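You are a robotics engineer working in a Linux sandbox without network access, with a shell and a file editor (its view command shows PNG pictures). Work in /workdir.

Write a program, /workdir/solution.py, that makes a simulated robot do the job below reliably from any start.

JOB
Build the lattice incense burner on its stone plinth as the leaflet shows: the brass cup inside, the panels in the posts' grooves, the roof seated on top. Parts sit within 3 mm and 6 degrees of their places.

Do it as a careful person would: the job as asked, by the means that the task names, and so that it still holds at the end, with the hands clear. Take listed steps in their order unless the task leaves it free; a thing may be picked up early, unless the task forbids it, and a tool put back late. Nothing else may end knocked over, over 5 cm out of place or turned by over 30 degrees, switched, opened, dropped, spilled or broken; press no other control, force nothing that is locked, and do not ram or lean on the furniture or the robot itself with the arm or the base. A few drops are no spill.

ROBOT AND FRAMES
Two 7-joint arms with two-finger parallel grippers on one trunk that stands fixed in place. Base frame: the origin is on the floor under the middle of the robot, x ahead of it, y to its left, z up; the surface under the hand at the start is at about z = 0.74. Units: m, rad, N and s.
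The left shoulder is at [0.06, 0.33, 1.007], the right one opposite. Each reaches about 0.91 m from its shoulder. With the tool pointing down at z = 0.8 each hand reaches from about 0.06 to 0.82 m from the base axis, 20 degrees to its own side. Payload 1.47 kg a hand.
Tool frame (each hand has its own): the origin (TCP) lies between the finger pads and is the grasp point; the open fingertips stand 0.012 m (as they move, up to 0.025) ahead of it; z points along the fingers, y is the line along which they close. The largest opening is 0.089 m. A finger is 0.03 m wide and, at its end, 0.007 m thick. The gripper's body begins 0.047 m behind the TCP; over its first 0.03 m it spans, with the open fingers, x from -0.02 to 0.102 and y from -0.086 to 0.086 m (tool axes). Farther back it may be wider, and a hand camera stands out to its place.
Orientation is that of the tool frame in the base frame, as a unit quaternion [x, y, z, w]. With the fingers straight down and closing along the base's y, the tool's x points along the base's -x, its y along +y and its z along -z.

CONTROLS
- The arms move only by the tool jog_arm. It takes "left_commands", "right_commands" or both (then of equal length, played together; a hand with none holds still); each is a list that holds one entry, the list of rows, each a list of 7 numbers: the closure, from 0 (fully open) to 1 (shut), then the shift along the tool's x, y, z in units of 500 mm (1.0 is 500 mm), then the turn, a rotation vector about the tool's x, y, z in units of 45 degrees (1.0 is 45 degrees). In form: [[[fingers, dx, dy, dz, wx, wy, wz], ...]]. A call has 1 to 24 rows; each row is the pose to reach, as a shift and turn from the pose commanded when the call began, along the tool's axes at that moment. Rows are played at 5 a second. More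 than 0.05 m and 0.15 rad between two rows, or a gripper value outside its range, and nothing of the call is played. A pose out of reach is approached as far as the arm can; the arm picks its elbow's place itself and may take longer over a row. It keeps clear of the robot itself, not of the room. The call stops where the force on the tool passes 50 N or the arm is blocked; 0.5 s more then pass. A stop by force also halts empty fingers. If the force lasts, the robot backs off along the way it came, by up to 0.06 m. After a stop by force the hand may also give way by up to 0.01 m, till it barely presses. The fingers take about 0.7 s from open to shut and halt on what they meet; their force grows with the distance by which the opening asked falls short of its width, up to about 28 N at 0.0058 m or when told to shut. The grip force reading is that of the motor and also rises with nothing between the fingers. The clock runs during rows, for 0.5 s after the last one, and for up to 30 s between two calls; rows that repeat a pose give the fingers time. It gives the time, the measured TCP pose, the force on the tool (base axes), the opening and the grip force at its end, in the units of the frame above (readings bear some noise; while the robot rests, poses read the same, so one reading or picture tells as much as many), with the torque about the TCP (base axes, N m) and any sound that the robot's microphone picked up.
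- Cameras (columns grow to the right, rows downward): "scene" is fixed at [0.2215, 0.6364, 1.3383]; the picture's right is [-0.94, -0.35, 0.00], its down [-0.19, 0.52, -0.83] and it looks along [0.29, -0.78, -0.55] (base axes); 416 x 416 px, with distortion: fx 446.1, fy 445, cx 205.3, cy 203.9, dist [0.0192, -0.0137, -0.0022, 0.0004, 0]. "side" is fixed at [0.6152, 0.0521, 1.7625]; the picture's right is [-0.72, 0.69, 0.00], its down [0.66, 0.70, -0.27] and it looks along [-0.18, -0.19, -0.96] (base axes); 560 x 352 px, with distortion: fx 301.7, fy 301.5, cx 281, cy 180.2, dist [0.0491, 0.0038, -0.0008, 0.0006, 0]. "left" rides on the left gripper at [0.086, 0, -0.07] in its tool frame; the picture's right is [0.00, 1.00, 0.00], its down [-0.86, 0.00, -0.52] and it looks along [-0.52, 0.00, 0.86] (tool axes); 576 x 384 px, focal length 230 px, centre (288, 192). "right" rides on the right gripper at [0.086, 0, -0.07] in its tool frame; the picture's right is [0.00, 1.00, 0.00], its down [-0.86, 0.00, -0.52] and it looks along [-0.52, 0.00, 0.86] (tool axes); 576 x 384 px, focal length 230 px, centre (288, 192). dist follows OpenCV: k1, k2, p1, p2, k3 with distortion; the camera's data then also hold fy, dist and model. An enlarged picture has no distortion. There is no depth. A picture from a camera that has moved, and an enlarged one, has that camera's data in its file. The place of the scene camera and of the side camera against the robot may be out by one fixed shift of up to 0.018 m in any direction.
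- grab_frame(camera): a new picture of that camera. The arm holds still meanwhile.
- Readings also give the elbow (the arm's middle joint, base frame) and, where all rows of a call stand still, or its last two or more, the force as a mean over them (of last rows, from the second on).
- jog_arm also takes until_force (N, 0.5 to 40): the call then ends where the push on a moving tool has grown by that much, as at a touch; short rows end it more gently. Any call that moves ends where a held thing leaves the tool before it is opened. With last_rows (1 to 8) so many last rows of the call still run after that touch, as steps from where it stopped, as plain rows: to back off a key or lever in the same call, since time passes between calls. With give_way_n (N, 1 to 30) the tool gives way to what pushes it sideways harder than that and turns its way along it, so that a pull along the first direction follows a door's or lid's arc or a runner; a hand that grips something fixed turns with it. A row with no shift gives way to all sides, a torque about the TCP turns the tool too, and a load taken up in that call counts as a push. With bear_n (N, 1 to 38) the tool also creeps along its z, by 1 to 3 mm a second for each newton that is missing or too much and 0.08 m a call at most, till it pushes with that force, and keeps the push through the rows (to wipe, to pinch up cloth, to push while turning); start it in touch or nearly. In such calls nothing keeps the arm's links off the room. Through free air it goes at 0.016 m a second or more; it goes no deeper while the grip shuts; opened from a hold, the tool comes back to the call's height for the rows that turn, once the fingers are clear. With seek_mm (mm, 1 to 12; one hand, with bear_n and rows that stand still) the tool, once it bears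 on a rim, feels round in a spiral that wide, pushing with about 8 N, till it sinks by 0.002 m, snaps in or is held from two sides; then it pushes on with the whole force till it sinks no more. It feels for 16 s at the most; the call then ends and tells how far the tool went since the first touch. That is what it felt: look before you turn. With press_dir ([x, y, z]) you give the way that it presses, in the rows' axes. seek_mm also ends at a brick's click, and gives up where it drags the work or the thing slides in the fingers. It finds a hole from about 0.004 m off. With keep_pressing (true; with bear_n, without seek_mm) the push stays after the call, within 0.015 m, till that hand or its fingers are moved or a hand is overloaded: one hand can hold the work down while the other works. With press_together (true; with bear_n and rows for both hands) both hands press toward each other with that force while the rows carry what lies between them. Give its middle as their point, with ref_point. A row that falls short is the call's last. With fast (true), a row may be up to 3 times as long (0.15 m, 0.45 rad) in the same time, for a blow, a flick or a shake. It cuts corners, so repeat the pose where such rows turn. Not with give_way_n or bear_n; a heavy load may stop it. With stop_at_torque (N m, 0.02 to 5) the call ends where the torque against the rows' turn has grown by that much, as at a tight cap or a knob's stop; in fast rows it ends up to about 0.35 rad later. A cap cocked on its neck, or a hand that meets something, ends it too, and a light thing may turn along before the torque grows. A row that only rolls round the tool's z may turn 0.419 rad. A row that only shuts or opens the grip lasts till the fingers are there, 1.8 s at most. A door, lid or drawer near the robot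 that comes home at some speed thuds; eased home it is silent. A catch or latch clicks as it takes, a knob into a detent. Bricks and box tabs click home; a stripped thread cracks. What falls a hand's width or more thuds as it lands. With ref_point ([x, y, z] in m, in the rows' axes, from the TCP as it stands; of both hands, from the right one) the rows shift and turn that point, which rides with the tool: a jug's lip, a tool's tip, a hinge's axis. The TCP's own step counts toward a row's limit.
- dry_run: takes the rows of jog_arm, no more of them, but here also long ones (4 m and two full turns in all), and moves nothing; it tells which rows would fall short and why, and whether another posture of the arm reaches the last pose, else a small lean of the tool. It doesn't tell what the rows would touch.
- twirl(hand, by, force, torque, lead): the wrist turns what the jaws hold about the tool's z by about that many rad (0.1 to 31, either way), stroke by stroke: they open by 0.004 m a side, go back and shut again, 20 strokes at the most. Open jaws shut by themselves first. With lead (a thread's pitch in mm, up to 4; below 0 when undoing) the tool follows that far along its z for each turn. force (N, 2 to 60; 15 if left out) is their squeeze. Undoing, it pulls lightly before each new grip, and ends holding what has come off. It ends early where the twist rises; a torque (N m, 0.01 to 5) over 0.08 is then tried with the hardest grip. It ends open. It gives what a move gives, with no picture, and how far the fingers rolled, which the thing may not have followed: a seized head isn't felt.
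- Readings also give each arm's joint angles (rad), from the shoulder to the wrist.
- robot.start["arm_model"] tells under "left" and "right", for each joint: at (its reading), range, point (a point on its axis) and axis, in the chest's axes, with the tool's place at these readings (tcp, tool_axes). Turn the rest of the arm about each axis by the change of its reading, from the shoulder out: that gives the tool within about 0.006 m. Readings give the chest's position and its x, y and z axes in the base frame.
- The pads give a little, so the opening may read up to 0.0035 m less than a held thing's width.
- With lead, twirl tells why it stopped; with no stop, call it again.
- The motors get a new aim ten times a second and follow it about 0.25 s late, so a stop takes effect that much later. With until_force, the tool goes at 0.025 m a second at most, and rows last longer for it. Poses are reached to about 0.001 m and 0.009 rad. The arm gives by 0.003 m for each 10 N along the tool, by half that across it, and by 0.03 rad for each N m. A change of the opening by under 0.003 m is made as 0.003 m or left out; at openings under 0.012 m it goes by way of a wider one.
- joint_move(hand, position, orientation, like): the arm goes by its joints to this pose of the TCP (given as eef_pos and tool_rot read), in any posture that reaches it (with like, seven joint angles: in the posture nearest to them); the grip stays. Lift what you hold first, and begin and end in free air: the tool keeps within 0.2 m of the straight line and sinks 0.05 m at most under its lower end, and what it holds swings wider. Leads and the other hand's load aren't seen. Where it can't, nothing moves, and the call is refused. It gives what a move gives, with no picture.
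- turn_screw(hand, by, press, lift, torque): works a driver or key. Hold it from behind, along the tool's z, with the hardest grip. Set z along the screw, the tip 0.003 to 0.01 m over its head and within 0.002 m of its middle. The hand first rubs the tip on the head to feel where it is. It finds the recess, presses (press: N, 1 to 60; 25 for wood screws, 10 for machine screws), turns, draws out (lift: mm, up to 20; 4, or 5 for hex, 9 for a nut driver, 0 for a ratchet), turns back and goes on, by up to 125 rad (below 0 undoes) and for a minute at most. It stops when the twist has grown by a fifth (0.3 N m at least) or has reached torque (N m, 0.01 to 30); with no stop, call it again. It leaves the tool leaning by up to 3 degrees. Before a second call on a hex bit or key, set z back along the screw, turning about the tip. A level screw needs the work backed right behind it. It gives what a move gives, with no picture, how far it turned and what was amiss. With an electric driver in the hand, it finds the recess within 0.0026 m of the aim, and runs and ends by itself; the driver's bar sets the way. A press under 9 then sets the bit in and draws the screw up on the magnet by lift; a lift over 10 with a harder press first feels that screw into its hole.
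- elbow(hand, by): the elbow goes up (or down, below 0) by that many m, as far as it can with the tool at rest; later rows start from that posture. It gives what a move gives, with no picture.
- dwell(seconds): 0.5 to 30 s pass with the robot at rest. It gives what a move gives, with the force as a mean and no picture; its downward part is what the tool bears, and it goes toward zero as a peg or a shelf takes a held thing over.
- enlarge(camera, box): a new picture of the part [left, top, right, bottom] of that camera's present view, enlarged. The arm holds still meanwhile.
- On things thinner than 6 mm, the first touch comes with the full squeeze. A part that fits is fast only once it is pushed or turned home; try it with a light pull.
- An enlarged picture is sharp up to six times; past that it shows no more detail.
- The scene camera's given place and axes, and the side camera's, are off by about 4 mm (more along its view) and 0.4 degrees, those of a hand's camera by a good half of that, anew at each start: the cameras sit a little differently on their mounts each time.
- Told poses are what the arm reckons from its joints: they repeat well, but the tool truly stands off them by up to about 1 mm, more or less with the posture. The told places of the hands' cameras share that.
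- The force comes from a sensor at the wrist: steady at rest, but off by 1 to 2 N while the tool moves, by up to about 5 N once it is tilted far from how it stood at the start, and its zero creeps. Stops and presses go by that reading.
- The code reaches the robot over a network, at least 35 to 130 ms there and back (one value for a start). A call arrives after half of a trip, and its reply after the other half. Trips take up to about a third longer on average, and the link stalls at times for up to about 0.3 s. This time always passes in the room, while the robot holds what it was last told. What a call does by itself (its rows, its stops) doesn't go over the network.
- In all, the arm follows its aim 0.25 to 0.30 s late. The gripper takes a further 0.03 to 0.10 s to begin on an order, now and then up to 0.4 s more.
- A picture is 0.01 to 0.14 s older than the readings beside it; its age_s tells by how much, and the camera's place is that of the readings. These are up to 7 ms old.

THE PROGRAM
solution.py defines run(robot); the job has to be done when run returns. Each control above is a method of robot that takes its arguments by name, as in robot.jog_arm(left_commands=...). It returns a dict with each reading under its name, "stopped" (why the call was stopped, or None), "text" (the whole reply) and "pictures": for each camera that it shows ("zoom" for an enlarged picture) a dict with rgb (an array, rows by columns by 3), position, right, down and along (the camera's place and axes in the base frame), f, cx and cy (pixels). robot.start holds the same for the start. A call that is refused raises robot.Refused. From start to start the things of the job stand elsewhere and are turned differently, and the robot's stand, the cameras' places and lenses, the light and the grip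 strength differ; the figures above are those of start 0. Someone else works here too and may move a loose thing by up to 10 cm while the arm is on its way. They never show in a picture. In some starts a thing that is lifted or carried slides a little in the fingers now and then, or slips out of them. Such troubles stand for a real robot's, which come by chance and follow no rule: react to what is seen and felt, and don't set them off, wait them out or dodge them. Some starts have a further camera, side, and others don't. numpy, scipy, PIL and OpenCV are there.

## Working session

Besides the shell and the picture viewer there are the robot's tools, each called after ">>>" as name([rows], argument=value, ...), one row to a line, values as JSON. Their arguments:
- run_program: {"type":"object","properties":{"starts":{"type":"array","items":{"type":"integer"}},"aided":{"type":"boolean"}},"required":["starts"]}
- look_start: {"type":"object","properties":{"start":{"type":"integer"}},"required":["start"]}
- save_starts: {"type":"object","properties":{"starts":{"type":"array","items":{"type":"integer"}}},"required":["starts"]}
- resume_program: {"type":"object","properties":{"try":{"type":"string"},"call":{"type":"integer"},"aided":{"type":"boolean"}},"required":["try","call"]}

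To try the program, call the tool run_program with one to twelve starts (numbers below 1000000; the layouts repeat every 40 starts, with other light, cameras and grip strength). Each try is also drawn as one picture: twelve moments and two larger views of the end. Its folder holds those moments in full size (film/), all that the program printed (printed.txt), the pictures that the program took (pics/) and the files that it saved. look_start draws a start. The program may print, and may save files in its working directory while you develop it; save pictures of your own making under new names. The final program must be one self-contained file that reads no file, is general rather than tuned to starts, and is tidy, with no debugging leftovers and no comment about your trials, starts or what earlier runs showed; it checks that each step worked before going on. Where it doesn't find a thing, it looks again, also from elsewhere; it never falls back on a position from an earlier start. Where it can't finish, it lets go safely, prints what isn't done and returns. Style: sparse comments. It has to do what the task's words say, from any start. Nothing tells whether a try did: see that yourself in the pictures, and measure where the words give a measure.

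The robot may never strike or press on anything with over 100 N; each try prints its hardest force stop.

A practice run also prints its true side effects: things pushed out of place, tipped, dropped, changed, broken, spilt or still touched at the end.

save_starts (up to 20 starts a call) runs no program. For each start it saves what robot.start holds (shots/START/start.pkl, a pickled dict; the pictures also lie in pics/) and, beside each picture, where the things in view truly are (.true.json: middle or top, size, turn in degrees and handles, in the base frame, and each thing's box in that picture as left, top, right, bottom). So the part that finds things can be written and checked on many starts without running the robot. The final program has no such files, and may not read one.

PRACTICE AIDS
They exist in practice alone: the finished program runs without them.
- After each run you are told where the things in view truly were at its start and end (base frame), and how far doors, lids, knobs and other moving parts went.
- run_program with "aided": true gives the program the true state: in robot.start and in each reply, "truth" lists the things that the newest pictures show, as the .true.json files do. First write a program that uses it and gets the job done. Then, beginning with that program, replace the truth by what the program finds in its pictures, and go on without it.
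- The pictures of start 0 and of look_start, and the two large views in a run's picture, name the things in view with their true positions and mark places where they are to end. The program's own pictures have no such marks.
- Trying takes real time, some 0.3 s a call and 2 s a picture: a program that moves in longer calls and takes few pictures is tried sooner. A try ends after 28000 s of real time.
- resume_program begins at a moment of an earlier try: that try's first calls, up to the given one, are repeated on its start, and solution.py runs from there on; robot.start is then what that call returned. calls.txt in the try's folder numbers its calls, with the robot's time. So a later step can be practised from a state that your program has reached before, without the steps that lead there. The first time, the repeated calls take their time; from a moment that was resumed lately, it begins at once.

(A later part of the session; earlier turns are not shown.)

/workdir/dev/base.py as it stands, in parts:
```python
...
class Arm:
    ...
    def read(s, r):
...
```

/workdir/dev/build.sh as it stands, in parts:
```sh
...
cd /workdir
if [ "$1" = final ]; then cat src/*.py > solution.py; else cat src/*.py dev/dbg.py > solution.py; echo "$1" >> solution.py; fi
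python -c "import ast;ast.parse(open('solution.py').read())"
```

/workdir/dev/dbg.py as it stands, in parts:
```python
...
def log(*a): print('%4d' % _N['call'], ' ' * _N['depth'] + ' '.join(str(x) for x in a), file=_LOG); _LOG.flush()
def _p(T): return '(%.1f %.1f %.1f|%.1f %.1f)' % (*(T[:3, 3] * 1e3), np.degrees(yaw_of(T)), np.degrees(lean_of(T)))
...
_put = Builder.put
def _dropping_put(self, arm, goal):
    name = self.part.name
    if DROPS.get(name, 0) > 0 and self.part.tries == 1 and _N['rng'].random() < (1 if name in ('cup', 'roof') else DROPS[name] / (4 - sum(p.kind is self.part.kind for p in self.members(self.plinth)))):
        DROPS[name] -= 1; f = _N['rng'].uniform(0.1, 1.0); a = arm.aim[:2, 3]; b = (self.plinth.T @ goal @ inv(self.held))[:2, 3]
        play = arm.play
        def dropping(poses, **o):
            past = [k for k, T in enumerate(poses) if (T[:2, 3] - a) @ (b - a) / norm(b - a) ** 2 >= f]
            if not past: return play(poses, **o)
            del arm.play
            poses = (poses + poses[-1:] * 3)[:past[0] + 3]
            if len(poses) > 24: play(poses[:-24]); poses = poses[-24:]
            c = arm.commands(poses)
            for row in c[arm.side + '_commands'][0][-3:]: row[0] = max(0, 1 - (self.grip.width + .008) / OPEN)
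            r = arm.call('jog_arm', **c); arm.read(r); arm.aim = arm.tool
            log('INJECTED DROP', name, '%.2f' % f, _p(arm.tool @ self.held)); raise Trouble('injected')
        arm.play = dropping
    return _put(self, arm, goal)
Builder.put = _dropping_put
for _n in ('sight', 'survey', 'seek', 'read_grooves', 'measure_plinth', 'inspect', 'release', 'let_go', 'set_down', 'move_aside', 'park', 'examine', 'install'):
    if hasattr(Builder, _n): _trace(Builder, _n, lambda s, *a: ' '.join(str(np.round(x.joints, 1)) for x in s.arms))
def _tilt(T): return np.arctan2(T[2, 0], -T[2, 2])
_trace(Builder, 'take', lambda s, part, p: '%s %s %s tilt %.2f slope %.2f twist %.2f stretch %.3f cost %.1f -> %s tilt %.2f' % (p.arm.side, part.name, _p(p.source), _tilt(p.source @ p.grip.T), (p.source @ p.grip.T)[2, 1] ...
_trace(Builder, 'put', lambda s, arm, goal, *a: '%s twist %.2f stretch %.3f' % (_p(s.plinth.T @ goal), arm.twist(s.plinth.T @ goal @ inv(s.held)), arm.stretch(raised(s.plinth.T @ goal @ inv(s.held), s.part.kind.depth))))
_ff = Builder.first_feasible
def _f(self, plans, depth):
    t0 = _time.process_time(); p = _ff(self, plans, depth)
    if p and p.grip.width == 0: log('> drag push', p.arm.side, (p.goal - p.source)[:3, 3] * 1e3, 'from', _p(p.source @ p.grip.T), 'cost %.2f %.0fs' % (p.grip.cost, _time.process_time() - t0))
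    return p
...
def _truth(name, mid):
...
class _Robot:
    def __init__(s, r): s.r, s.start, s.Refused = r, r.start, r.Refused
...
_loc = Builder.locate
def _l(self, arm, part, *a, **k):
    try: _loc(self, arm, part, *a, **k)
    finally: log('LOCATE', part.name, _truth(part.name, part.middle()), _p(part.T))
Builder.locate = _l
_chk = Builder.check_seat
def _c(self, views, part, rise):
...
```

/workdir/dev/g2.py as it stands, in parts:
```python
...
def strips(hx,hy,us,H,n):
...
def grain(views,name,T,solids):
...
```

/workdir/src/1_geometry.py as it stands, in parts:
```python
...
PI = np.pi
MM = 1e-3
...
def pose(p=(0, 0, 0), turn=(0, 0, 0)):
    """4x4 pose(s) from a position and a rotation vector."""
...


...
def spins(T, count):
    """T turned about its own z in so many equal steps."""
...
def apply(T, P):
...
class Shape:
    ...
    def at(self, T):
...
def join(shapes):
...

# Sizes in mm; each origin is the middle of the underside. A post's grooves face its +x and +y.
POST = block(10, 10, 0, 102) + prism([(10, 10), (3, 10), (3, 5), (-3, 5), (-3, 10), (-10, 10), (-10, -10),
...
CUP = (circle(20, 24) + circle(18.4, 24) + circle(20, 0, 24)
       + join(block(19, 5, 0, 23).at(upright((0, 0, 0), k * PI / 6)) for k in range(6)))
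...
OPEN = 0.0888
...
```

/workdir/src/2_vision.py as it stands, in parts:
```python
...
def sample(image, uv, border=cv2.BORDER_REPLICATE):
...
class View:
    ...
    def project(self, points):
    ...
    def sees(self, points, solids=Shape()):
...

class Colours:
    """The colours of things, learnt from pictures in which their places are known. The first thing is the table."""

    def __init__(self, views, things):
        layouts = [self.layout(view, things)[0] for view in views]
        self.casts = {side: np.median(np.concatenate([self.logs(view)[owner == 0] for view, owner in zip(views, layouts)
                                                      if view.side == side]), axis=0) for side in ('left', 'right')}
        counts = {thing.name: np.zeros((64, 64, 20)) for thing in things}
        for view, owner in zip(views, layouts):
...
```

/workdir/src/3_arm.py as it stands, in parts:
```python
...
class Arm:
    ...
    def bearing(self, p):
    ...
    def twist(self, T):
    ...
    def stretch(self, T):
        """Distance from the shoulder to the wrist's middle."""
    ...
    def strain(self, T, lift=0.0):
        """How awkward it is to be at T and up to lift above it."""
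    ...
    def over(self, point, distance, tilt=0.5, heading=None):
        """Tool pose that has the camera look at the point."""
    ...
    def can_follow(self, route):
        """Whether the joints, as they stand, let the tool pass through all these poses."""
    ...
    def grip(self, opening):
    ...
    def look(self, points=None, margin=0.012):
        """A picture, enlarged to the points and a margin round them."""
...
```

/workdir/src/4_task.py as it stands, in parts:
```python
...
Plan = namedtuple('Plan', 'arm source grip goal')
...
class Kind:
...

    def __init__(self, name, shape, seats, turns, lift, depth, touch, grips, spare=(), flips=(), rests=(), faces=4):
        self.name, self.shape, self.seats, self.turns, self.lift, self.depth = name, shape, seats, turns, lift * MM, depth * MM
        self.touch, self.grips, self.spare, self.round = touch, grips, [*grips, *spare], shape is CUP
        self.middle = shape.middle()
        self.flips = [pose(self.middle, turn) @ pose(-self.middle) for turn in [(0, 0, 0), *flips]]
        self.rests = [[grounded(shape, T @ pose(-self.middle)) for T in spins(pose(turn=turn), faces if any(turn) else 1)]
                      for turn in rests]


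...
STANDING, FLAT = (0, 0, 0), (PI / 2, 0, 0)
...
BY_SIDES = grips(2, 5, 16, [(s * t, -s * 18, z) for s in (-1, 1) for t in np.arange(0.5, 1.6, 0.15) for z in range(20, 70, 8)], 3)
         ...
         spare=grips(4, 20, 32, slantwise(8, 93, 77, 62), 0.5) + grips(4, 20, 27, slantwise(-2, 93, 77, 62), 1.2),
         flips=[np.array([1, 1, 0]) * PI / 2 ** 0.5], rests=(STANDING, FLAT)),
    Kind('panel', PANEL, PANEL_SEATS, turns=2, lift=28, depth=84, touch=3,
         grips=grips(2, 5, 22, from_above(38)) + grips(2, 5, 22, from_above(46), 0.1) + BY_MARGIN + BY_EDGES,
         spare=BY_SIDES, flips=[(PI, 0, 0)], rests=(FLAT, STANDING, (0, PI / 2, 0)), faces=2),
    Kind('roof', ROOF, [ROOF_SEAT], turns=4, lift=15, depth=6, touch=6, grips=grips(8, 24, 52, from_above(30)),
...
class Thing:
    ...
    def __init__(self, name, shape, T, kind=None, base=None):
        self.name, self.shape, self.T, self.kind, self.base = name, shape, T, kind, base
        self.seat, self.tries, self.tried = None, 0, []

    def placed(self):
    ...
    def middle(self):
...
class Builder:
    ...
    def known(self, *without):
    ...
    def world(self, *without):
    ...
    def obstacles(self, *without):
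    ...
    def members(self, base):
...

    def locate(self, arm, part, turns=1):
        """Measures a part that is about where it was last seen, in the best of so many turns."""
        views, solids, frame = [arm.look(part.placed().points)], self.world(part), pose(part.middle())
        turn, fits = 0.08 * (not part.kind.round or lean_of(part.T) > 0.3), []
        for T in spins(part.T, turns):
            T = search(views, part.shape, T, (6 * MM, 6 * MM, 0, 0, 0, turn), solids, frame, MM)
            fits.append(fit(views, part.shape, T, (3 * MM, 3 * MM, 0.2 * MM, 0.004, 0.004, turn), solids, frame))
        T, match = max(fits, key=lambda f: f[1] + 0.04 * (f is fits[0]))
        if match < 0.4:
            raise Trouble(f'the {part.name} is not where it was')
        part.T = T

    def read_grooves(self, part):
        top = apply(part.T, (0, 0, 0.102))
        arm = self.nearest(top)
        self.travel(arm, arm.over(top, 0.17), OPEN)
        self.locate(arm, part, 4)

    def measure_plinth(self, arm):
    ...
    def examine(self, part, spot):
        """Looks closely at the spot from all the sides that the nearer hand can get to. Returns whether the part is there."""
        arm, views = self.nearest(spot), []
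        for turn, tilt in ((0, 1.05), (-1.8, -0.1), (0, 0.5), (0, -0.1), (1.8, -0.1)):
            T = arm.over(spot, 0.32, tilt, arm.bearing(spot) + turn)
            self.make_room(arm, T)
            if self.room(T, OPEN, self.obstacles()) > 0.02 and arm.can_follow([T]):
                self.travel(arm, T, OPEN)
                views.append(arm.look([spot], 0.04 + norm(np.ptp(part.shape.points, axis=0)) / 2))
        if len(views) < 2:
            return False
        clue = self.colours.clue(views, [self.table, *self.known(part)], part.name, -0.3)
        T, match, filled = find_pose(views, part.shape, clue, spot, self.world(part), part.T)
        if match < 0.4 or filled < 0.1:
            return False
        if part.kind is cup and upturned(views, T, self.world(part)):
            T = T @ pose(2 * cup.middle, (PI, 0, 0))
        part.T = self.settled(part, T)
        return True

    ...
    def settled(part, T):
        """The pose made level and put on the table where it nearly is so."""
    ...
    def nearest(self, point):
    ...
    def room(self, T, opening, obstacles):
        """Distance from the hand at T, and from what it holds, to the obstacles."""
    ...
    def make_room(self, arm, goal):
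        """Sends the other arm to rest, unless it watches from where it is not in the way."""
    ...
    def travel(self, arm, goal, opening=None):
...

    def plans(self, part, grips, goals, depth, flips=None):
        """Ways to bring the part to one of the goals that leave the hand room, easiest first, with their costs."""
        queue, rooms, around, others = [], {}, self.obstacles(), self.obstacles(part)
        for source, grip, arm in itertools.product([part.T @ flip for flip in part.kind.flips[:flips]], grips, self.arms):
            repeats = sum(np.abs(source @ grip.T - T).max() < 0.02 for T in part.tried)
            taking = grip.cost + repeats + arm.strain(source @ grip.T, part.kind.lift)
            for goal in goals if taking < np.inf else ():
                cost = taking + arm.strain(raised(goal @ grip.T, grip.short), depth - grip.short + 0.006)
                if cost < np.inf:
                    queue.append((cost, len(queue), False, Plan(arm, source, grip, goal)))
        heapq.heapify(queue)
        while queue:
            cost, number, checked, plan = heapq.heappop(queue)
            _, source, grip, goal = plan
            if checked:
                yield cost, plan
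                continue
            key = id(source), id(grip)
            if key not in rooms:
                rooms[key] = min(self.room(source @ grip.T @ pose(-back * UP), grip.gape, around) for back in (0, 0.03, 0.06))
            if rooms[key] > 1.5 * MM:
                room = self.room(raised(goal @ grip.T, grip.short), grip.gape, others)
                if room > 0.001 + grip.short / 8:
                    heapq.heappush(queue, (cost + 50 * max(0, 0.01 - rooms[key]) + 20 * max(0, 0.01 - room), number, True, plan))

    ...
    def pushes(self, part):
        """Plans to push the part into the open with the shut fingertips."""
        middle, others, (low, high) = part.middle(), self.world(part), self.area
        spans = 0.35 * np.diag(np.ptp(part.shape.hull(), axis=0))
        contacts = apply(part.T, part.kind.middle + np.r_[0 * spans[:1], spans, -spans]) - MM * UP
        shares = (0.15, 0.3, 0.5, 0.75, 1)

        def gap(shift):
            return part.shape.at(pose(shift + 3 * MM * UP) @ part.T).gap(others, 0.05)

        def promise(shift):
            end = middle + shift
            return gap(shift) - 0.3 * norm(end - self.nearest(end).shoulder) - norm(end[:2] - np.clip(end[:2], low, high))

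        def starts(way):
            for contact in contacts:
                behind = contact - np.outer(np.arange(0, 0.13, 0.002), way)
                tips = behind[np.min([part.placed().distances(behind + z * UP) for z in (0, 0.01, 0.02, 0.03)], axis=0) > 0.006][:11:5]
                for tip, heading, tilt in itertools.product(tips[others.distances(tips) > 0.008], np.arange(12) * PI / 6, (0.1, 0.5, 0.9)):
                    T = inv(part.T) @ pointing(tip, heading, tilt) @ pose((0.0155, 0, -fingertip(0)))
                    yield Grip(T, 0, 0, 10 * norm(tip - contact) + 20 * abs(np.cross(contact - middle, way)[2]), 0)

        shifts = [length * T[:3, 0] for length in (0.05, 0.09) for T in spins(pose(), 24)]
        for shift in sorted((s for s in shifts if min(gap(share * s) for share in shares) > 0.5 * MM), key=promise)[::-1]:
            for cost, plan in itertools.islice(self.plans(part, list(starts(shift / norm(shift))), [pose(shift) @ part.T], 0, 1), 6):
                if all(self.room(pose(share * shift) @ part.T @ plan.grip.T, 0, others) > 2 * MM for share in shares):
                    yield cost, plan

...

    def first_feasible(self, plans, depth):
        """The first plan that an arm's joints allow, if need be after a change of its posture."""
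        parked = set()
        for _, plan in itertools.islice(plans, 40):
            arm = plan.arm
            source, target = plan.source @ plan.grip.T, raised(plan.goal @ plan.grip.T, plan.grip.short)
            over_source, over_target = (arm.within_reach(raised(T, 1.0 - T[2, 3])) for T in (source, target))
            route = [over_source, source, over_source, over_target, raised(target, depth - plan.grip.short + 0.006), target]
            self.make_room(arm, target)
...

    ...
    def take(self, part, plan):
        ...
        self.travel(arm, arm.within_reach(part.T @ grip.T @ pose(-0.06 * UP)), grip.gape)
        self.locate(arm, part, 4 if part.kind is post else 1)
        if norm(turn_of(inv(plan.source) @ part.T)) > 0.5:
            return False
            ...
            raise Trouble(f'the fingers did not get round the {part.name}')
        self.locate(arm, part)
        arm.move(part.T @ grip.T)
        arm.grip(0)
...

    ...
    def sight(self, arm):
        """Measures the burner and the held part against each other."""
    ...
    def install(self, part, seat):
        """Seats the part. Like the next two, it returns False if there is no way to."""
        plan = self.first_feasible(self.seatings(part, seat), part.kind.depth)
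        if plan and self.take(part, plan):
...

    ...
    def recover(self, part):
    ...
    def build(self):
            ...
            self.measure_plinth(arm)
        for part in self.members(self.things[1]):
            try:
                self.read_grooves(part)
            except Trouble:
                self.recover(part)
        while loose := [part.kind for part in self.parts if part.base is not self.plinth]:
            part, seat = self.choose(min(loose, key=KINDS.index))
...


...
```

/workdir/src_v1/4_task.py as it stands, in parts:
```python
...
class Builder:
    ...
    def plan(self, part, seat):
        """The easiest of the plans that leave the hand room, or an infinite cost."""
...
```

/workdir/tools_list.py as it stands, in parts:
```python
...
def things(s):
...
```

View /tmp/m.png

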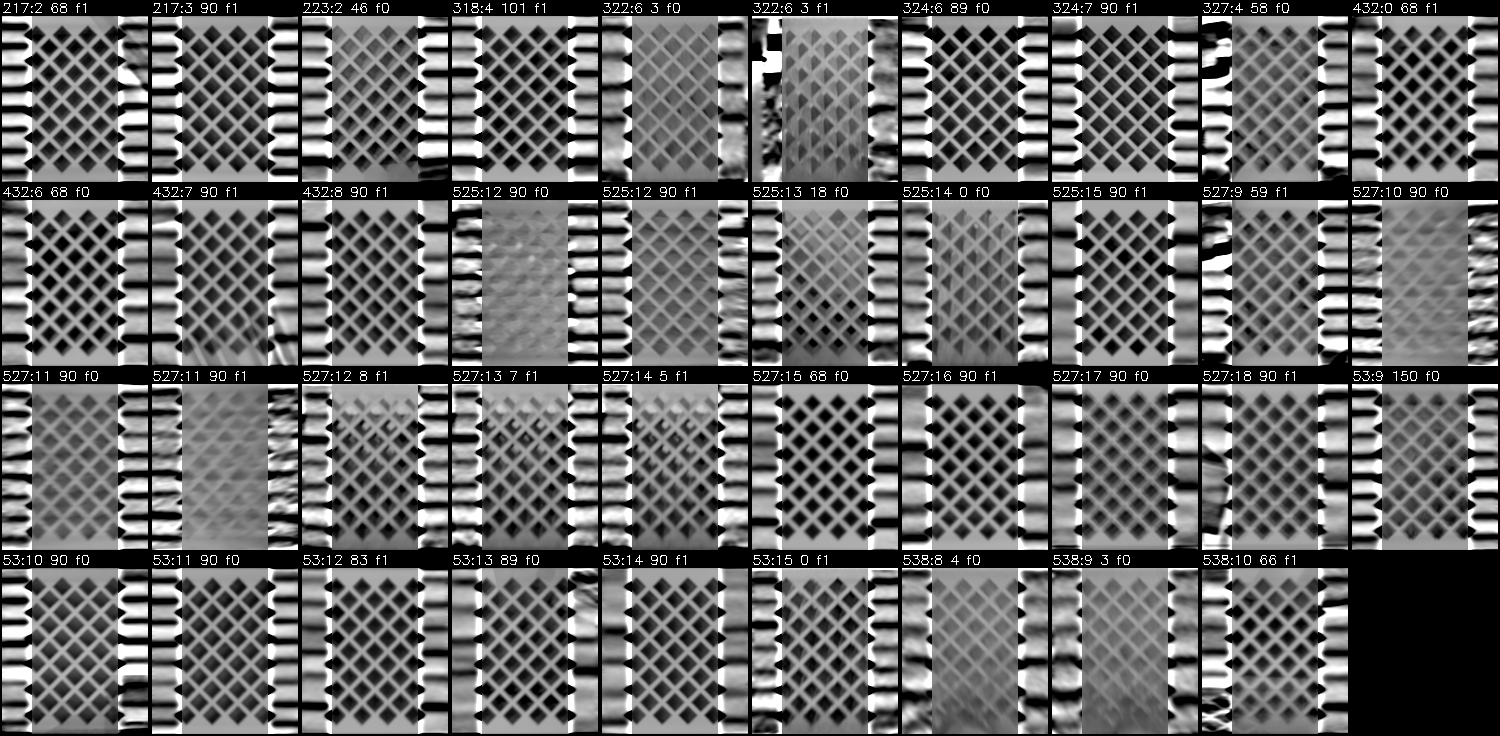

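```bash
cd /workdir; rm -rf src_v2; cp -r src src_v2; python - <<'E'
import re
def sub(f,a,b,n=1):
    s=open(f).read(); assert s.count(a)==n,(f,a,s.count(a)); open(f,'w').write(s.replace(a,b))
g,v,t='src/1_geometry.py','src/2_vision.py','src/4_task.py'
sub(g,'''# Sizes in mm; each origin''','''def strips(faces, y, xs, height):
    """Points up both margins of each face, by face and margin, across and along."""
    x, z = np.meshgrid(xs, np.arange(3, height - 2.9, 0.5), indexing='ij')
    return np.array([apply(T, np.dstack([s * x, 0 * x + y, z]) * MM) for T in spins(pose(), faces) for s in (-1, 1)])


# Sizes in mm; each origin''')
sub(v,'''class Colours:''','''def grain(views, margins, T, solids):
    """The wood's tone along the margins, without its slow changes; zero where they are out of sight."""
    points, total, weight = apply(T, margins.reshape(-1, 3)), 0, 0
    for view in views:
        uv = view.project(points).reshape(*margins.shape[:3], 2)
        across, along = uv[:, -1] - uv[:, 0], np.gradient(uv[:, 0], axis=1)
        seen = ndimage.minimum_filter1d(view.sees(points, solids).reshape(margins.shape[:3]).all(1), 7)
        area = seen * np.abs(across[..., 0] * along[..., 1] - across[..., 1] * along[..., 0])
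        tone = (np.log(sample(view.image, uv.reshape(1, -1, 2))[0] + 8) @ [0.6, -0.5, -0.5]).reshape(margins.shape[:3]).mean(1)
        slow = ndimage.gaussian_filter1d(tone * seen, 12) / (ndimage.gaussian_filter1d(1.0 * seen, 12) + 1e-9)
        total, weight = total + np.clip(tone - slow, -0.04, 0.04) * area ** 2, weight + area ** 2
    return total / (weight + 1)


def likeness(a, b):
    return (a * b).sum() / np.sqrt(((a * (b != 0)) ** 2).sum() * ((b * (a != 0)) ** 2).sum() + 1e-6)


class Colours:''')
sub(t,'''    def __init__(self, name, shape, seats, turns, lift, depth, touch, grips, spare=(), flips=(), rests=(), faces=4):
        self.name, self.shape, self.seats, self.turns, self.lift, self.depth = name, shape, seats, turns, lift * MM, depth * MM
        self.touch, self.grips, self.spare, self.round = touch, grips, [*grips, *spare], shape is CUP
        self.middle = shape.middle()
        self.flips = [pose(self.middle, turn) @ pose(-self.middle) for turn in [(0, 0, 0), *flips]]
''','''    def __init__(self, name, shape, seats, turns, lift, depth, touch, grips, spare, rests, faces=4, flips=(), margins=None):
        self.name, self.shape, self.seats, self.turns, self.lift, self.depth = name, shape, seats, turns, lift * MM, depth * MM
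        self.touch, self.grips, self.margins, self.round = touch, grips, margins, shape is CUP
        self.middle = shape.middle()
        self.flips = [pose(self.middle, turn) @ pose(-self.middle) for turn in [(0, 0, 0), *flips]]
        self.spare = [grip._replace(T=flip @ grip.T) for flip in self.flips for grip in (*grips, *spare)]
''')
sub(t,'''flips=[np.array([1, 1, 0]) * PI / 2 ** 0.5], rests=(STANDING, FLAT)),''','''rests=(STANDING, FLAT), flips=[np.array([1, 1, 0]) * PI / 2 ** 0.5], margins=strips(4, 10, (5.5, 6.5, 7.5), 102)),''')
sub(t,'''spare=BY_SIDES, flips=[(PI, 0, 0)], rests=(FLAT, STANDING, (0, PI / 2, 0)), faces=2),''','''spare=BY_SIDES, rests=(FLAT, STANDING, (0, PI / 2, 0)), faces=2,
         flips=[(PI, 0, 0)], margins=strips(2, 2.5, (27, 29, 31, 33), 83)),''')
sub(t,'''self.seat, self.tries, self.tried = None, 0, []''','''self.seat, self.grain, self.tries, self.tried = None, None, 0, []''')
sub(t,'''    def locate(self, arm, part, turns=1):
        """Measures a part that is about where it was last seen, in the best of so many turns."""
        views, solids, frame = [arm.look(part.placed().points)], self.world(part), pose(part.middle())
''','''    def locate(self, views, part, turns=1):
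        """Measures a part that is about where it was last seen, in the best of so many turns."""
        solids, frame = self.world(part), pose(part.middle())
''')
sub(t,'''    def read_grooves(self, part):
        top = apply(part.T, (0, 0, 0.102))
        arm = self.nearest(top)
        self.travel(arm, arm.over(top, 0.17), OPEN)
        self.locate(arm, part, 4)
''','''    def ring(self, points, margin):
        """Close pictures of the points from all the sides that the nearer hand can get to."""
        spot = (np.min(points, axis=0) + np.max(points, axis=0)) / 2
        arm, views = self.nearest(spot), []
        for turn, tilt in ((0, 1.05), (-1.8, -0.1), (0, 0.5), (0, -0.1), (1.8, -0.1)):
            T = arm.over(spot, 0.32, tilt, arm.bearing(spot) + turn)
            self.make_room(arm, T)
            if self.room(T, OPEN, self.obstacles()) > 0.02 and arm.can_follow([T]):
                self.travel(arm, T, OPEN)
                views.append(arm.look(points, margin))
        return views

    def study(self, holder):
        """Reads how each part stands in the holder, and the grain by which to tell its top should it fall."""
        parts = self.members(holder)
        views = self.ring(join(part.placed() for part in parts).points, 0.012)
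        for part in parts:
            with suppress(Trouble):
                self.locate(views, part, 4 if part.kind is post else 1)
                part.grain = grain(views, part.kind.margins, part.T, self.world())

    def way_up(self, views, part, T):
        """Of the poses with the same outline as T, the one in which the grain is as it was."""
        def odds(T):
            if part.grain is None:
                return T[:3, 2] @ part.T[:3, 2]
            solids = self.world(part) + part.shape.at(T)
            return likeness(grain(views, part.kind.margins, T, solids), part.grain) + 0.1 * T[:3, 2] @ part.T[:3, 2]

        return max((S for flip in part.kind.flips for S in spins(T @ flip, part.kind.turns)), key=odds)
''')
sub(t,'''        """Looks closely at the spot from all the sides that the nearer hand can get to. Returns whether the part is there."""
        arm, views = self.nearest(spot), []
        for turn, tilt in ((0, 1.05), (-1.8, -0.1), (0, 0.5), (0, -0.1), (1.8, -0.1)):
            T = arm.over(spot, 0.32, tilt, arm.bearing(spot) + turn)
            self.make_room(arm, T)
            if self.room(T, OPEN, self.obstacles()) > 0.02 and arm.can_follow([T]):
                self.travel(arm, T, OPEN)
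                views.append(arm.look([spot], 0.04 + norm(np.ptp(part.shape.points, axis=0)) / 2))
''','''        """Looks closely at the spot. Returns whether the part is there."""
        views = self.ring([spot], 0.04 + norm(np.ptp(part.shape.points, axis=0)) / 2)
''')
sub(t,'''        part.T = self.settled(part, T)
''','''        if part.kind in (post, panel):
            T = self.way_up(views, part, T)
        part.T = self.settled(part, T)
''')
sub(t,'''    def plans(self, part, grips, goals, depth, flips=None):''','''    def plans(self, part, grips, goals, depth):''')
sub(t,'''        for source, grip, arm in itertools.product([part.T @ flip for flip in part.kind.flips[:flips]], grips, self.arms):
''','''        for source, grip, arm in itertools.product([part.T], grips, self.arms):
''')
sub(t,'''[pose(shift) @ part.T], 0, 1), 6)''','''[pose(shift) @ part.T], 0), 6)''')
sub(t,'''        self.locate(arm, part, 4 if part.kind is post else 1)
''','''        self.locate([arm.look(part.placed().points)], part, 4 if part.kind is post else 1)
''')
sub(t,'''        self.locate(arm, part)
''','''        self.locate([arm.look(part.placed().points)], part)
''')
sub(t,'''        for part in self.members(self.things[1]):
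            try:
                self.read_grooves(part)
            except Trouble:
                self.recover(part)
''','''        for holder in self.things[1:3]:
            self.study(holder)
''')
d='dev/dbg.py'
sub(d,"'read_grooves'","'study'")
sub(d,'''def _l(self, arm, part, *a, **k):
    try: _loc(self, arm, part, *a, **k)''','''def _l(self, arm, part, *a, **k):
    try: _loc(self, arm, part, *a, **k)''')
sub(d,'''        arm.play = dropping
    return _put(self, arm, goal)
''','''        arm.play = dropping
    try: return _put(self, arm, goal)
    finally: arm.__dict__.pop('play', None)
''')
sub(d,'''_chk = Builder.check_seat''','''_study = Builder.study; _ring = Builder.ring; _wu = Builder.way_up; _refs = {}
def _r(self, *a):
    _N['ring'] = _ring(self, *a); return _N['ring']
Builder.ring = _r
def _st(self, holder):
    _study(self, holder)
    for p in self.members(holder): _refs[id(p)] = dict(views=[v.n for v in _N['ring']], T=p.T, things=[(t.name, t.T) for t in self.known(p)], index=self.parts.index(p))
Builder.study = _st
def _w(self, views, part, T):
    R = _wu(self, views, part, T); _cases[-1]['ref'] = _refs.get(id(part)); _cases[-1]['up'] = R
    if part.grain is not None:
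        log('WAY', part.name, np.array([likeness(grain(views, part.kind.margins, S, self.world(part) + part.shape.at(S)), part.grain) for f in part.kind.flips for S in spins(R @ f, part.kind.turns)]), _p(R), _truth(part.name, apply(R, part.kind.middle)))
    return R
Builder.way_up = _w
_chk = Builder.check_seat''')
E
grep -n "source" src/4_task.py dev/*.py | cut -c1-170; cat dev/ev.py dev/sum.py
```

```text
src/4_task.py:8:Plan = namedtuple('Plan', 'arm source grip goal')
src/4_task.py:401:        for source, grip, arm in itertools.product([part.T], grips, self.arms):
src/4_task.py:402:            repeats = sum(np.abs(source @ grip.T - T).max() < 0.02 for T in part.tried)
src/4_task.py:403:            taking = grip.cost + repeats + arm.strain(source @ grip.T, part.kind.lift)
src/4_task.py:407:                    queue.append((cost, len(queue), False, Plan(arm, source, grip, goal)))
src/4_task.py:411:            _, source, grip, goal = plan
src/4_task.py:415:            key = id(source), id(grip)
src/4_task.py:417:                rooms[key] = min(self.room(source @ grip.T @ pose(-back * UP), grip.gape, around) for back in (0, 0.03, 0.06))
src/4_task.py:495:            source, target = plan.source @ plan.grip.T, raised(plan.goal @ plan.grip.T, plan.grip.short)
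src/4_task.py:496:            over_source, over_target = (arm.within_reach(raised(T, 1.0 - T[2, 3])) for T in (source, target))
src/4_task.py:497:            route = [over_source, source, over_source, over_target, raised(target, depth - plan.grip.short + 0.006), target]
src/4_task.py:499:            self.make_room(arm, source)
src/4_task.py:512:        part.T = plan.source
src/4_task.py:515:        if norm(turn_of(inv(plan.source) @ part.T)) > 0.5:
dev/dbg.py:61:_trace(Builder, 'take', lambda s, part, p: '%s %s %s tilt %.2f slope %.2f twist %.2f stretch %.3f cost %.1f -> %s tilt %.2f' % (p.arm.side, part.name, _p(p.
dev/dbg.py:66:    if p and p.grip.width == 0: log('> drag push', p.arm.side, (p.goal - p.source)[:3, 3] * 1e3, 'from', _p(p.source @ p.grip.T), 'cost %.2f %.0fs' % (p.gri
# recovery story of runs
import sys,glob,re
for d in sorted(sum((glob.glob(f'/workdir/runs/{a}*') for a in sys.argv[1:]),[])):
    print('==',d.split('/')[-1]); last=''; odd=False
    for l in open(d+'/log.txt'):
        l=re.sub(r'\s+',' ',l).strip()
        if 'TROUBLE' in l:
            t=l.split('TROUBLE ')[1]
            if t!=last and t!='injected': print(l[:170])
            last=t; odd=True; continue
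        last=''
        if re.search(r'INJECTED|POSE|PRINT|Traceback|Error|SEAT \w+ False',l) or (odd and '> take' in l) or '> drag' in l: print(l.replace('truth minus believed','t-b')[:170])
        if '> inspect' in l: odd=False
# one line per run: troubles, retries, minimal matches
import sys,glob,re
for d in sorted(sum((glob.glob(f'/workdir/runs/{a}*') for a in sys.argv[1:]),[])):
    L=open(d+'/log.txt').read().split('\n'); ev=[]; cur=''; n=0; last=''
    for l in L:
        m=re.search(r'> take (\w)\w+ (\w+)',l)
        if m: cur=m[2]
        if '> put' in l: n=0
        if '> sight' in l:
            n+=1
            if n>3 and n%2==0: ev.append(f'retry-{cur}@{l[:4].strip()}')
        if 'TROUBLE' in l:
            t=l.split('TROUBLE ')[1]
            if t!=last: ev.append(f'[{cur}@{l[:4].strip()}: '+re.sub(r'the |stopped in row.*?\): |; the comm.*|; comm.*','',t)[:50]+']')
            last=t
        elif '>' in l: last=''
        if 'Traceback' in l: ev.append('CRASH')
    ends=[l for l in L if ' end ' in l]; f=[float(x) for l in ends for x in re.findall(r'fault ([\d.]+)',l)]
    print(d.split('/')[-1],'placed',len(f),'worst %.2f'%max(f,default=0),L[-2].split()[0],'calls',' '.join(L[-2].split()[1:]),' '.join(ev))
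```

```bash
cd /workdir; cat > dev/sub.py <<'E'
def sub(f,a,b,n=1):
    s=open(f).read(); assert s.count(a)==n,(f,a,s.count(a)); open(f,'w').write(s.replace(a,b))
g,v,a,t,d=['/workdir/'+x for x in ('src/1_geometry.py','src/2_vision.py','src/3_arm.py','src/4_task.py','dev/dbg.py')]
E
python - <<'E'
exec(open('/workdir/dev/sub.py').read())
sub(t,"'arm source grip goal'","'arm grip goal'")
sub(t,'''        for source, grip, arm in itertools.product([part.T], grips, self.arms):
            repeats = sum(np.abs(source @ grip.T - T).max() < 0.02 for T in part.tried)
            taking = grip.cost + repeats + arm.strain(source @ grip.T, part.kind.lift)
''','''        for grip, arm in itertools.product(grips, self.arms):
            repeats = sum(np.abs(part.T @ grip.T - T).max() < 0.02 for T in part.tried)
            taking = grip.cost + repeats + arm.strain(part.T @ grip.T, part.kind.lift)
''')
sub(t,"Plan(arm, source, grip, goal)","Plan(arm, grip, goal)")
sub(t,"_, source, grip, goal = plan","_, grip, goal = plan")
sub(t,"key = id(source), id(grip)","key = id(grip)")
sub(t,"rooms[key] = min(self.room(source @ grip.T","rooms[key] = min(self.room(part.T @ grip.T")
sub(t,"def first_feasible(self, plans, depth):","def first_feasible(self, part, plans, depth):")
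sub(t,"source, target = plan.source @ plan.grip.T,","source, target = part.T @ plan.grip.T,")
sub(t,"self.first_feasible(self.","self.first_feasible(part, self.",3)
sub(t,'''        part.T = plan.source
''','''        planned = part.T
''')
sub(t,"inv(plan.source) @ part.T","inv(planned) @ part.T")
sub(d,"p.source @ p.grip.T), (p.source @ p.grip.T)[2, 1], p.arm.twist(p.source @ p.grip.T), p.arm.stretch(p.source @ p.grip.T)","part.T @ p.grip.T), (part.T @ p.grip.T)[2, 1], p.arm.twist(part.T @ p.grip.T), p.arm.stretch(part.T @ p.grip.T)")
s=open(d).read().replace('p.source','part.T').replace('def _f(self, plans, depth)','def _f(self, part, plans, depth)').replace('_ff(self, plans, depth)','_ff(self, part, plans, depth)'); open(d,'w').write(s)
E
sed -i 's/INJECTED|POSE|/INJECTED|POSE|WAY|/' dev/ev.py
cat dev/k6.py dev/k5.py; dev/build.sh 'DROPS.update(post=3,panel=3); SALT=2'
```

```text
# share of random flat poses that the planner can pick up
exec(open('/workdir/dev/lib.py').read())
from multiprocessing import Pool
sys.path.insert(0,'dev'); from layouts import layout
def make(s,kind,rng):
    r=Fake(); r.start=pickle.load(open(f'shots/{s}/start.pkl','rb')); B=Builder(r)
    C,posts,panels,c,ro=layout(s); B.plinth=Thing('plinth',PLINTH,upright((*C,.74))); B.things=[B.plinth]
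    for k,L in zip(KINDS,([c],posts,panels,[ro])):
        new=[Thing(k.name,k.shape,upright((*t['centre'][:2],t['foot_top_z'][0]),np.radians(t['yaw'])),k) for t in L]; B.parts+=new
        if len(new)==4:
            P=np.array([t.T[:2,3] for t in new]); d=np.linalg.svd(P-P.mean(0))[2][0]
            B.things.append(Thing('h',POST_HOLDER if k is post else PANEL_HOLDER,upright((*P.mean(0),.74),np.arctan2(d[1],d[0]))))
    B.things+=B.parts; h=B.world().hull()[:,:2]; B.area=h.min(0),h.max(0)
    B.things.append(Thing('leaflet',LEAFLET,upright((C[0]+.14,C[1],.74))))
    n=rng.integers(len(kind.seats))
    for k in KINDS:
        ps=sorted([p for p in B.parts if p.kind is k],key=lambda p:norm(p.T[:2,3]-C))
        for i,(p,seat) in enumerate(zip(ps,k.seats)):
            if k is kind and i==n: return B,p,seat
            p.seat=seat; p.T=B.plinth.T@seat; p.base=B.plinth
def job(i):
    rng=np.random.default_rng(i); kind=KIND[sys.argv[1]]
    while True:
        s=int(rng.integers(40))
        if len(layout(s)[1])==4==len(layout(s)[2]): break
    B,p,seat=make(s,kind,rng); a,b=p.T[:2,3],B.plinth.T[:2,3]
    rests=kind.rests[0 if kind is panel else 1] if kind is not roof else [grounded(ROOF,pose(turn=(2.478,0,0)))]
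    while True:
        xy=a+(b-a)*rng.random()+rng.normal(0,.06,2); p.T=upright((*xy,0),rng.uniform(0,7))@rests[rng.integers(len(rests))]
        if kind is cup: p.T=B.settled(p,p.T)
        if p.placed().gap(B.world(p))>0.0005: break
    res=[]; T0=p.T
    for _ in range(6):
        if next(B.seatings(p,seat),None): res.append('direct'); break
        pl=None
        for j,r in enumerate(kind.rests):
            pl=next(B.asides(p,seat,r),None)
            if pl: res.append('rest%d'%j); break
        else:
            pl=next(B.pushes(p),None); res.append('drag' if pl else 'none')
        if not pl: break
        p.T=pl[1].goal
        if kind is roof and res[-1]=='rest1': p.T=upright((*p.middle()[:2],TABLE),yaw_of(p.T))
    if res[-1]!='direct':
        im=np.full((400,600,3),255,np.uint8); px=lambda P:np.c_[300-(P[:,1]-B.plinth.T[1,3])*600,250-(P[:,0]-B.plinth.T[0,3])*600].astype(int)
        for sh,col in ((B.world(p),(0,0,0)),(p.shape.at(T0),(0,0,255)),(p.placed(),(255,0,0))):
            for u in px(sh.hull()): cv2.circle(im,tuple(u),1,col,-1)
        cv2.putText(im,'%d x%.2f '%(i,B.plinth.T[0,3])+' '.join(res),(5,390),0,.6,(0,0,0),2); cv2.imwrite('/tmp/f_%s_%d.png'%(kind.name,i),im)
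    return ' '.join(res),p.placed().gap(B.world(p)),min(norm(p.middle()-x.shoulder) for x in B.arms)
if __name__=='__main__':
  with Pool(2) as pool: R=pool.map(job,range(int(sys.argv[2])))
  import collections; print(sys.argv[1],collections.Counter(r[0] for r in R)); print([(round(r[1]*1e3),round(r[2]*1e3)) for r in R if 'none' in r[0]])
exec(open('/workdir/dev/lib.py').read())
B,part,c=case(sys.argv[1],int(sys.argv[2])); part.T=B.settled(part,c['spots'][-1]['found'][0]); around=B.obstacles(); out=[]
print(part.T, B.area)
for f in part.kind.flips:
  for g in part.kind.spare:
    T=part.T@f@g.T; r=min(B.room(T@pose(-b*UP),g.gape,around) for b in (0,.03,.06)) if T[2,2]<-.3 else 0
    if r>0.0005: out.append((r*1e3,np.arctan2(T[2,0],-T[2,2]),T[2,1],*T[:3,3]*1e3,*[x for a in B.arms for x in (a.twist(T),a.stretch(T))]))
print(np.array(sorted(out)[::-1][:14]))
for rests in part.kind.rests: print(len(B.places(part,rests)), len(list(itertools.islice(B.plans(part,part.kind.spare,B.places(part,rests),.02),50))))
```

>>> run_program(starts=[41,42,43,44,45,46], aided=true)

```text
start 41: the program ran to its end; ended at 2259 s after 1340 calls; force stops 0; side effects: none; picture: runs/026_start41/film.png
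truly, at the start (base frame, m): brass ash cup middle [0.666, -0.136, 0.752], turned -87.0 degrees; grooved post middle [0.683, 0.421, 0.797], turned -81.0 degrees; grooved post middle [0.693, 0.357, 0.797], turned 9.0 degrees; grooved post middle [0.704, 0.293, 0.797], turned -81.0 degrees; grooved post middle [0.714, 0.229, 0.797], turned -171.0 degrees; lattice panel middle [0.566, -0.01, 0.787], turned -24.0 degrees; lattice panel middle [0.548, -0.05, 0.787], turned -24.0 degrees; lattice panel middle [0.53, -0.09, 0.787], turned -24.0 degrees; lattice panel middle [0.512, -0.13, 0.787], turned -24.0 degrees; stepped roof middle [0.533, 0.371, 0.769], turned -28.0 degrees; panel holder middle [0.539, -0.07, 0.753], turned -114.0 degrees; stone plinth middle [0.64, 0.11, 0.754], turned -90.0 degrees
truly, at the end (base frame, m): brass ash cup middle [0.64, 0.109, 0.774], turned -82.0 degrees; grooved post middle [0.682, 0.068, 0.801], turned 90.0 degrees; grooved post middle [0.598, 0.152, 0.801], turned -90.0 degrees; grooved post middle [0.598, 0.068, 0.801], turned 1.0 degrees; grooved post middle [0.682, 0.152, 0.801], turned 179.0 degrees; lattice panel middle [0.64, 0.069, 0.809], turned 0.0 degrees; lattice panel middle [0.64, 0.152, 0.809], turned 0.0 degrees; lattice panel middle [0.598, 0.11, 0.809], turned 90.0 degrees; lattice panel middle [0.682, 0.11, 0.809], turned -90.0 degrees; stepped roof middle [0.64, 0.11, 0.875], turned -90.0 degrees; black thumb nut middle [0.51, 0.71, 0.752], turned -90.0 degrees; carousel disc middle [0.627, -0.69, 0.765], turned -70.0 degrees; swivel cover middle [0.6, 0.73, 0.746], turned -87.0 degrees; brass collar middle [0.51, 0.8, 0.744], turned -90.0 degrees; dark tier middle [0.7, 0.73, 0.751], turned -93.0 degrees

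start 42: the program ran to its end; ended at 1816 s after 1176 calls; force stops 0; side effects: none; picture: runs/026_start42/film.png
truly, at the start (base frame, m): brass ash cup middle [0.655, -0.387, 0.752], turned 52.0 degrees; grooved post middle [0.558, 0.342, 0.797], turned -86.0 degrees; grooved post middle [0.563, 0.278, 0.797], turned 4.0 degrees; grooved post middle [0.567, 0.213, 0.797], turned -86.0 degrees; grooved post middle [0.572, 0.148, 0.797], turned -176.0 degrees; lattice panel middle [0.455, -0.207, 0.787], turned -27.0 degrees; lattice panel middle [0.434, -0.246, 0.787], turned -27.0 degrees; lattice panel middle [0.414, -0.285, 0.787], turned -27.0 degrees; lattice panel middle [0.394, -0.324, 0.787], turned -27.0 degrees; stepped roof middle [0.411, 0.172, 0.769], turned -136.0 degrees; panel holder middle [0.424, -0.266, 0.753], turned -117.0 degrees; post holder middle [0.565, 0.245, 0.75], turned -86.0 degrees; stone plinth middle [0.54, -0.04, 0.754], turned -90.0 degrees; leaflet middle [0.753, 0.061, 0.873], turned -94.0 degrees
truly, at the end (base frame, m): brass ash cup middle [0.541, -0.039, 0.774], turned 82.0 degrees; grooved post middle [0.582, 0.002, 0.801], turned 179.0 degrees; grooved post middle [0.498, -0.082, 0.801], turned 0.0 degrees; grooved post middle [0.498, 0.002, 0.801], turned -90.0 degrees; grooved post middle [0.582, -0.082, 0.801], turned 90.0 degrees; lattice panel middle [0.581, -0.04, 0.809], turned -90.0 degrees; lattice panel middle [0.498, -0.04, 0.809], turned -90.0 degrees; lattice panel middle [0.54, -0.082, 0.809], turned -1.0 degrees; lattice panel middle [0.54, 0.002, 0.809], turned -180.0 degrees; stepped roof middle [0.54, -0.039, 0.874], turned 180.0 degrees; swivel cover middle [0.5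, 0.58, 0.746], turned -87.0 degrees; black thumb nut middle [0.41, 0.56, 0.752], turned -90.0 degrees; dark tier middle [0.6, 0.58, 0.751], turned -93.0 degrees; carousel disc middle [0.527, -0.84, 0.765], turned -70.0 degrees; leaflet middle [0.79, 0.78, 0.873], turned -90.0 degrees

start 43: the program ran to its end; ended at 1263 s after 756 calls; force stops 0; side effects: none; picture: runs/026_start43/film.png
truly, at the start (base frame, m): brass ash cup middle [0.355, -0.237, 0.752], turned -143.0 degrees; grooved post middle [0.615, 0.333, 0.797], turned -90.0 degrees; grooved post middle [0.614, 0.268, 0.797], turned 0.0 degrees; grooved post middle [0.614, 0.203, 0.797], turned -90.0 degrees; grooved post middle [0.613, 0.138, 0.797], turned 180.0 degrees; lattice panel middle [0.559, -0.163, 0.787], turned 24.0 degrees; lattice panel middle [0.577, -0.204, 0.787], turned 24.0 degrees; lattice panel middle [0.595, -0.244, 0.787], turned 24.0 degrees; lattice panel middle [0.613, -0.284, 0.787], turned 24.0 degrees; stepped roof middle [0.42, 0.138, 0.769], turned -139.0 degrees; panel holder middle [0.586, -0.224, 0.753], turned -66.0 degrees; stone plinth middle [0.54, -0.04, 0.754], turned -90.0 degrees; post holder middle [0.614, 0.235, 0.75], turned -90.0 degrees; leaflet middle [0.793, -0.067, 0.873], turned -91.0 degrees
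truly, at the end (base frame, m): brass ash cup middle [0.54, -0.041, 0.774], turned -112.0 degrees; grooved post middle [0.498, 0.002, 0.801], turned -90.0 degrees; grooved post middle [0.582, -0.082, 0.801], turned 90.0 degrees; grooved post middle [0.582, 0.002, 0.801], turned -180.0 degrees; grooved post middle [0.498, -0.082, 0.801], turned 0.0 degrees; lattice panel middle [0.643, -0.123, 0.742], turned 126.0 degrees; lattice panel middle [0.577, -0.203, 0.787], turned 24.0 degrees; lattice panel middle [0.595, -0.244, 0.787], turned 24.0 degrees; lattice panel middle [0.613, -0.284, 0.787], turned 24.0 degrees; stepped roof middle [0.42, 0.138, 0.769], turned -139.0 degrees; swivel cover middle [0.5, 0.58, 0.746], turned -87.0 degrees; black thumb nut middle [0.41, 0.56, 0.752], turned -90.0 degrees; dark tier middle [0.6, 0.58, 0.751], turned -93.0 degrees; bottom tier middle [0.55, 0.78, 0.793], turned -90.0 degrees; carousel disc middle [0.527, -0.84, 0.765], turned -70.0 degrees; leaflet middle [0.79, 0.78, 0.873], turned -90.0 degrees

start 44: the program ran to its end; ended at 1400 s after 906 calls; force stops 0; side effects: none; picture: runs/026_start44/film.png
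truly, at the start (base frame, m): brass ash cup middle [0.65, -0.366, 0.752], turned -159.0 degrees; grooved post middle [0.613, 0.329, 0.797], turned -94.0 degrees; grooved post middle [0.608, 0.264, 0.797], turned -4.0 degrees; grooved post middle [0.603, 0.199, 0.797], turned -94.0 degrees; grooved post middle [0.599, 0.134, 0.797], turned 176.0 degrees; lattice panel middle [0.488, -0.197, 0.787], turned -6.0 degrees; lattice panel middle [0.483, -0.24, 0.787], turned -6.0 degrees; lattice panel middle [0.478, -0.284, 0.787], turned -6.0 degrees; lattice panel middle [0.474, -0.328, 0.787], turned -6.0 degrees; stepped roof middle [0.482, 0.19, 0.769], turned 79.0 degrees; panel holder middle [0.481, -0.262, 0.753], turned -96.0 degrees; stone plinth middle [0.59, -0.04, 0.754], turned -90.0 degrees; post holder middle [0.606, 0.232, 0.75], turned -94.0 degrees; leaflet middle [0.809, -0.049, 0.873], turned -85.0 degrees
truly, at the end (base frame, m): brass ash cup middle [0.59, -0.039, 0.774], turned -129.0 degrees; grooved post middle [0.632, 0.002, 0.801], turned -180.0 degrees; grooved post middle [0.548, -0.082, 0.801], turned 0.0 degrees; grooved post middle [0.548, 0.002, 0.801], turned -90.0 degrees; grooved post middle [0.632, -0.082, 0.801], turned 90.0 degrees; lattice panel middle [0.59, -0.082, 0.809], turned 1.0 degrees; lattice panel middle [0.59, 0.002, 0.809], turned 0.0 degrees; lattice panel middle [0.632, -0.039, 0.809], turned 90.0 degrees; lattice panel middle [0.548, -0.041, 0.809], turned 90.0 degrees; stepped roof middle [0.591, -0.04, 0.874], turned 0.0 degrees; black thumb nut middle [0.46, 0.56, 0.752], turned -90.0 degrees; brass collar middle [0.46, 0.65, 0.744], turned -90.0 degrees; swivel cover middle [0.55, 0.58, 0.746], turned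 -87.0 degrees; dark tier middle [0.65, 0.58, 0.751], turned -93.0 degrees; bottom tier middle [0.6, 0.78, 0.793], turned -90.0 degrees; carousel disc middle [0.577, -0.84, 0.765], turned -70.0 degrees

start 45: the program ran to its end; ended at 1829 s after 1162 calls; force stops 0; side effects: none; picture: runs/026_start45/film.png
truly, at the start (base frame, m): brass ash cup middle [0.548, -0.267, 0.752], turned -162.0 degrees; grooved post middle [0.736, 0.295, 0.797], turned -97.0 degrees; grooved post middle [0.728, 0.23, 0.797], turned -7.0 degrees; grooved post middle [0.72, 0.166, 0.797], turned -97.0 degrees; grooved post middle [0.712, 0.101, 0.797], turned 173.0 degrees; lattice panel middle [0.668, -0.195, 0.787], turned -7.0 degrees; lattice panel middle [0.663, -0.239, 0.787], turned -7.0 degrees; lattice panel middle [0.657, -0.283, 0.787], turned -7.0 degrees; lattice panel middle [0.651, -0.326, 0.787], turned -7.0 degrees; stepped roof middle [0.574, 0.186, 0.769], turned -133.0 degrees; panel holder middle [0.66, -0.261, 0.753], turned -97.0 degrees; black thumb nut middle [0.51, 0.56, 0.752], turned -90.0 degrees; brass collar middle [0.51, 0.65, 0.744], turned -90.0 degrees; swivel cover middle [0.6, 0.58, 0.746], turned -87.0 degrees; leaflet middle [0.848, -0.163, 0.873], turned -88.0 degrees; stone plinth middle [0.64, -0.04, 0.754], turned -90.0 degrees
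truly, at the end (base frame, m): brass ash cup middle [0.641, -0.04, 0.774], turned -162.0 degrees; grooved post middle [0.682, -0.082, 0.801], turned 90.0 degrees; grooved post middle [0.598, -0.082, 0.801], turned 0.0 degrees; grooved post middle [0.598, 0.002, 0.801], turned -90.0 degrees; grooved post middle [0.682, 0.002, 0.801], turned -180.0 degrees; lattice panel middle [0.598, -0.04, 0.809], turned -90.0 degrees; lattice panel middle [0.641, -0.082, 0.809], turned 0.0 degrees; lattice panel middle [0.641, 0.001, 0.809], turned 0.0 degrees; lattice panel middle [0.682, -0.04, 0.809], turned 90.0 degrees; stepped roof middle [0.641, -0.041, 0.875], turned -180.0 degrees; black thumb nut middle [0.51, 0.56, 0.752], turned -90.0 degrees; swivel cover middle [0.6, 0.58, 0.746], turned -87.0 degrees; dark tier middle [0.7, 0.58, 0.751], turned -93.0 degrees; carousel disc middle [0.627, -0.84, 0.765], turned -70.0 degrees

start 46: the program ran to its end; ended at 1504 s after 946 calls; force stops 0; side effects: none; picture: runs/026_start46/film.png
truly, at the start (base frame, m): brass ash cup middle [0.375, 0.028, 0.752], turned -135.0 degrees; grooved post middle [0.594, 0.312, 0.797], turned -81.0 degrees; grooved post middle [0.604, 0.248, 0.797], turned 9.0 degrees; grooved post middle [0.614, 0.184, 0.797], turned -81.0 degrees; grooved post middle [0.624, 0.119, 0.797], turned -171.0 degrees; lattice panel middle [0.442, -0.161, 0.787], turned -21.0 degrees; lattice panel middle [0.426, -0.203, 0.787], turned -21.0 degrees; lattice panel middle [0.411, -0.244, 0.787], turned -21.0 degrees; lattice panel middle [0.395, -0.285, 0.787], turned -21.0 degrees; stepped roof middle [0.437, 0.199, 0.769], turned 85.0 degrees; leaflet middle [0.751,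 -0.149, 0.873], turned -86.0 degrees; panel holder middle [0.418, -0.223, 0.753], turned -111.0 degrees; stone plinth middle [0.54, -0.04, 0.754], turned -90.0 degrees; post holder middle [0.609, 0.216, 0.75], turned -81.0 degrees
truly, at the end (base frame, m): brass ash cup middle [0.541, -0.04, 0.774], turned -165.0 degrees; grooved post middle [0.498, -0.082, 0.801], turned 0.0 degrees; grooved post middle [0.498, 0.002, 0.801], turned -90.0 degrees; grooved post middle [0.582, -0.082, 0.801], turned 90.0 degrees; grooved post middle [0.582, 0.002, 0.801], turned -180.0 degrees; lattice panel middle [0.498, -0.039, 0.809], turned -90.0 degrees; lattice panel middle [0.54, -0.082, 0.809], turned 0.0 degrees; lattice panel middle [0.448, -0.036, 0.76], turned -101.0 degrees; lattice panel middle [0.395, -0.284, 0.787], turned -21.0 degrees; stepped roof middle [0.437, 0.199, 0.769], turned 85.0 degrees; swivel cover middle [0.5, 0.58, 0.746], turned -87.0 degrees; black thumb nut middle [0.41, 0.56, 0.752], turned -90.0 degrees; dark tier middle [0.6, 0.58, 0.751], turned -93.0 degrees; bottom tier middle [0.55, 0.78, 0.793], turned -90.0 degrees; carousel disc middle [0.527, -0.84, 0.765], turned -70.0 degrees; leaflet middle [0.79, 0.78, 0.873], turned -90.0 degrees
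```

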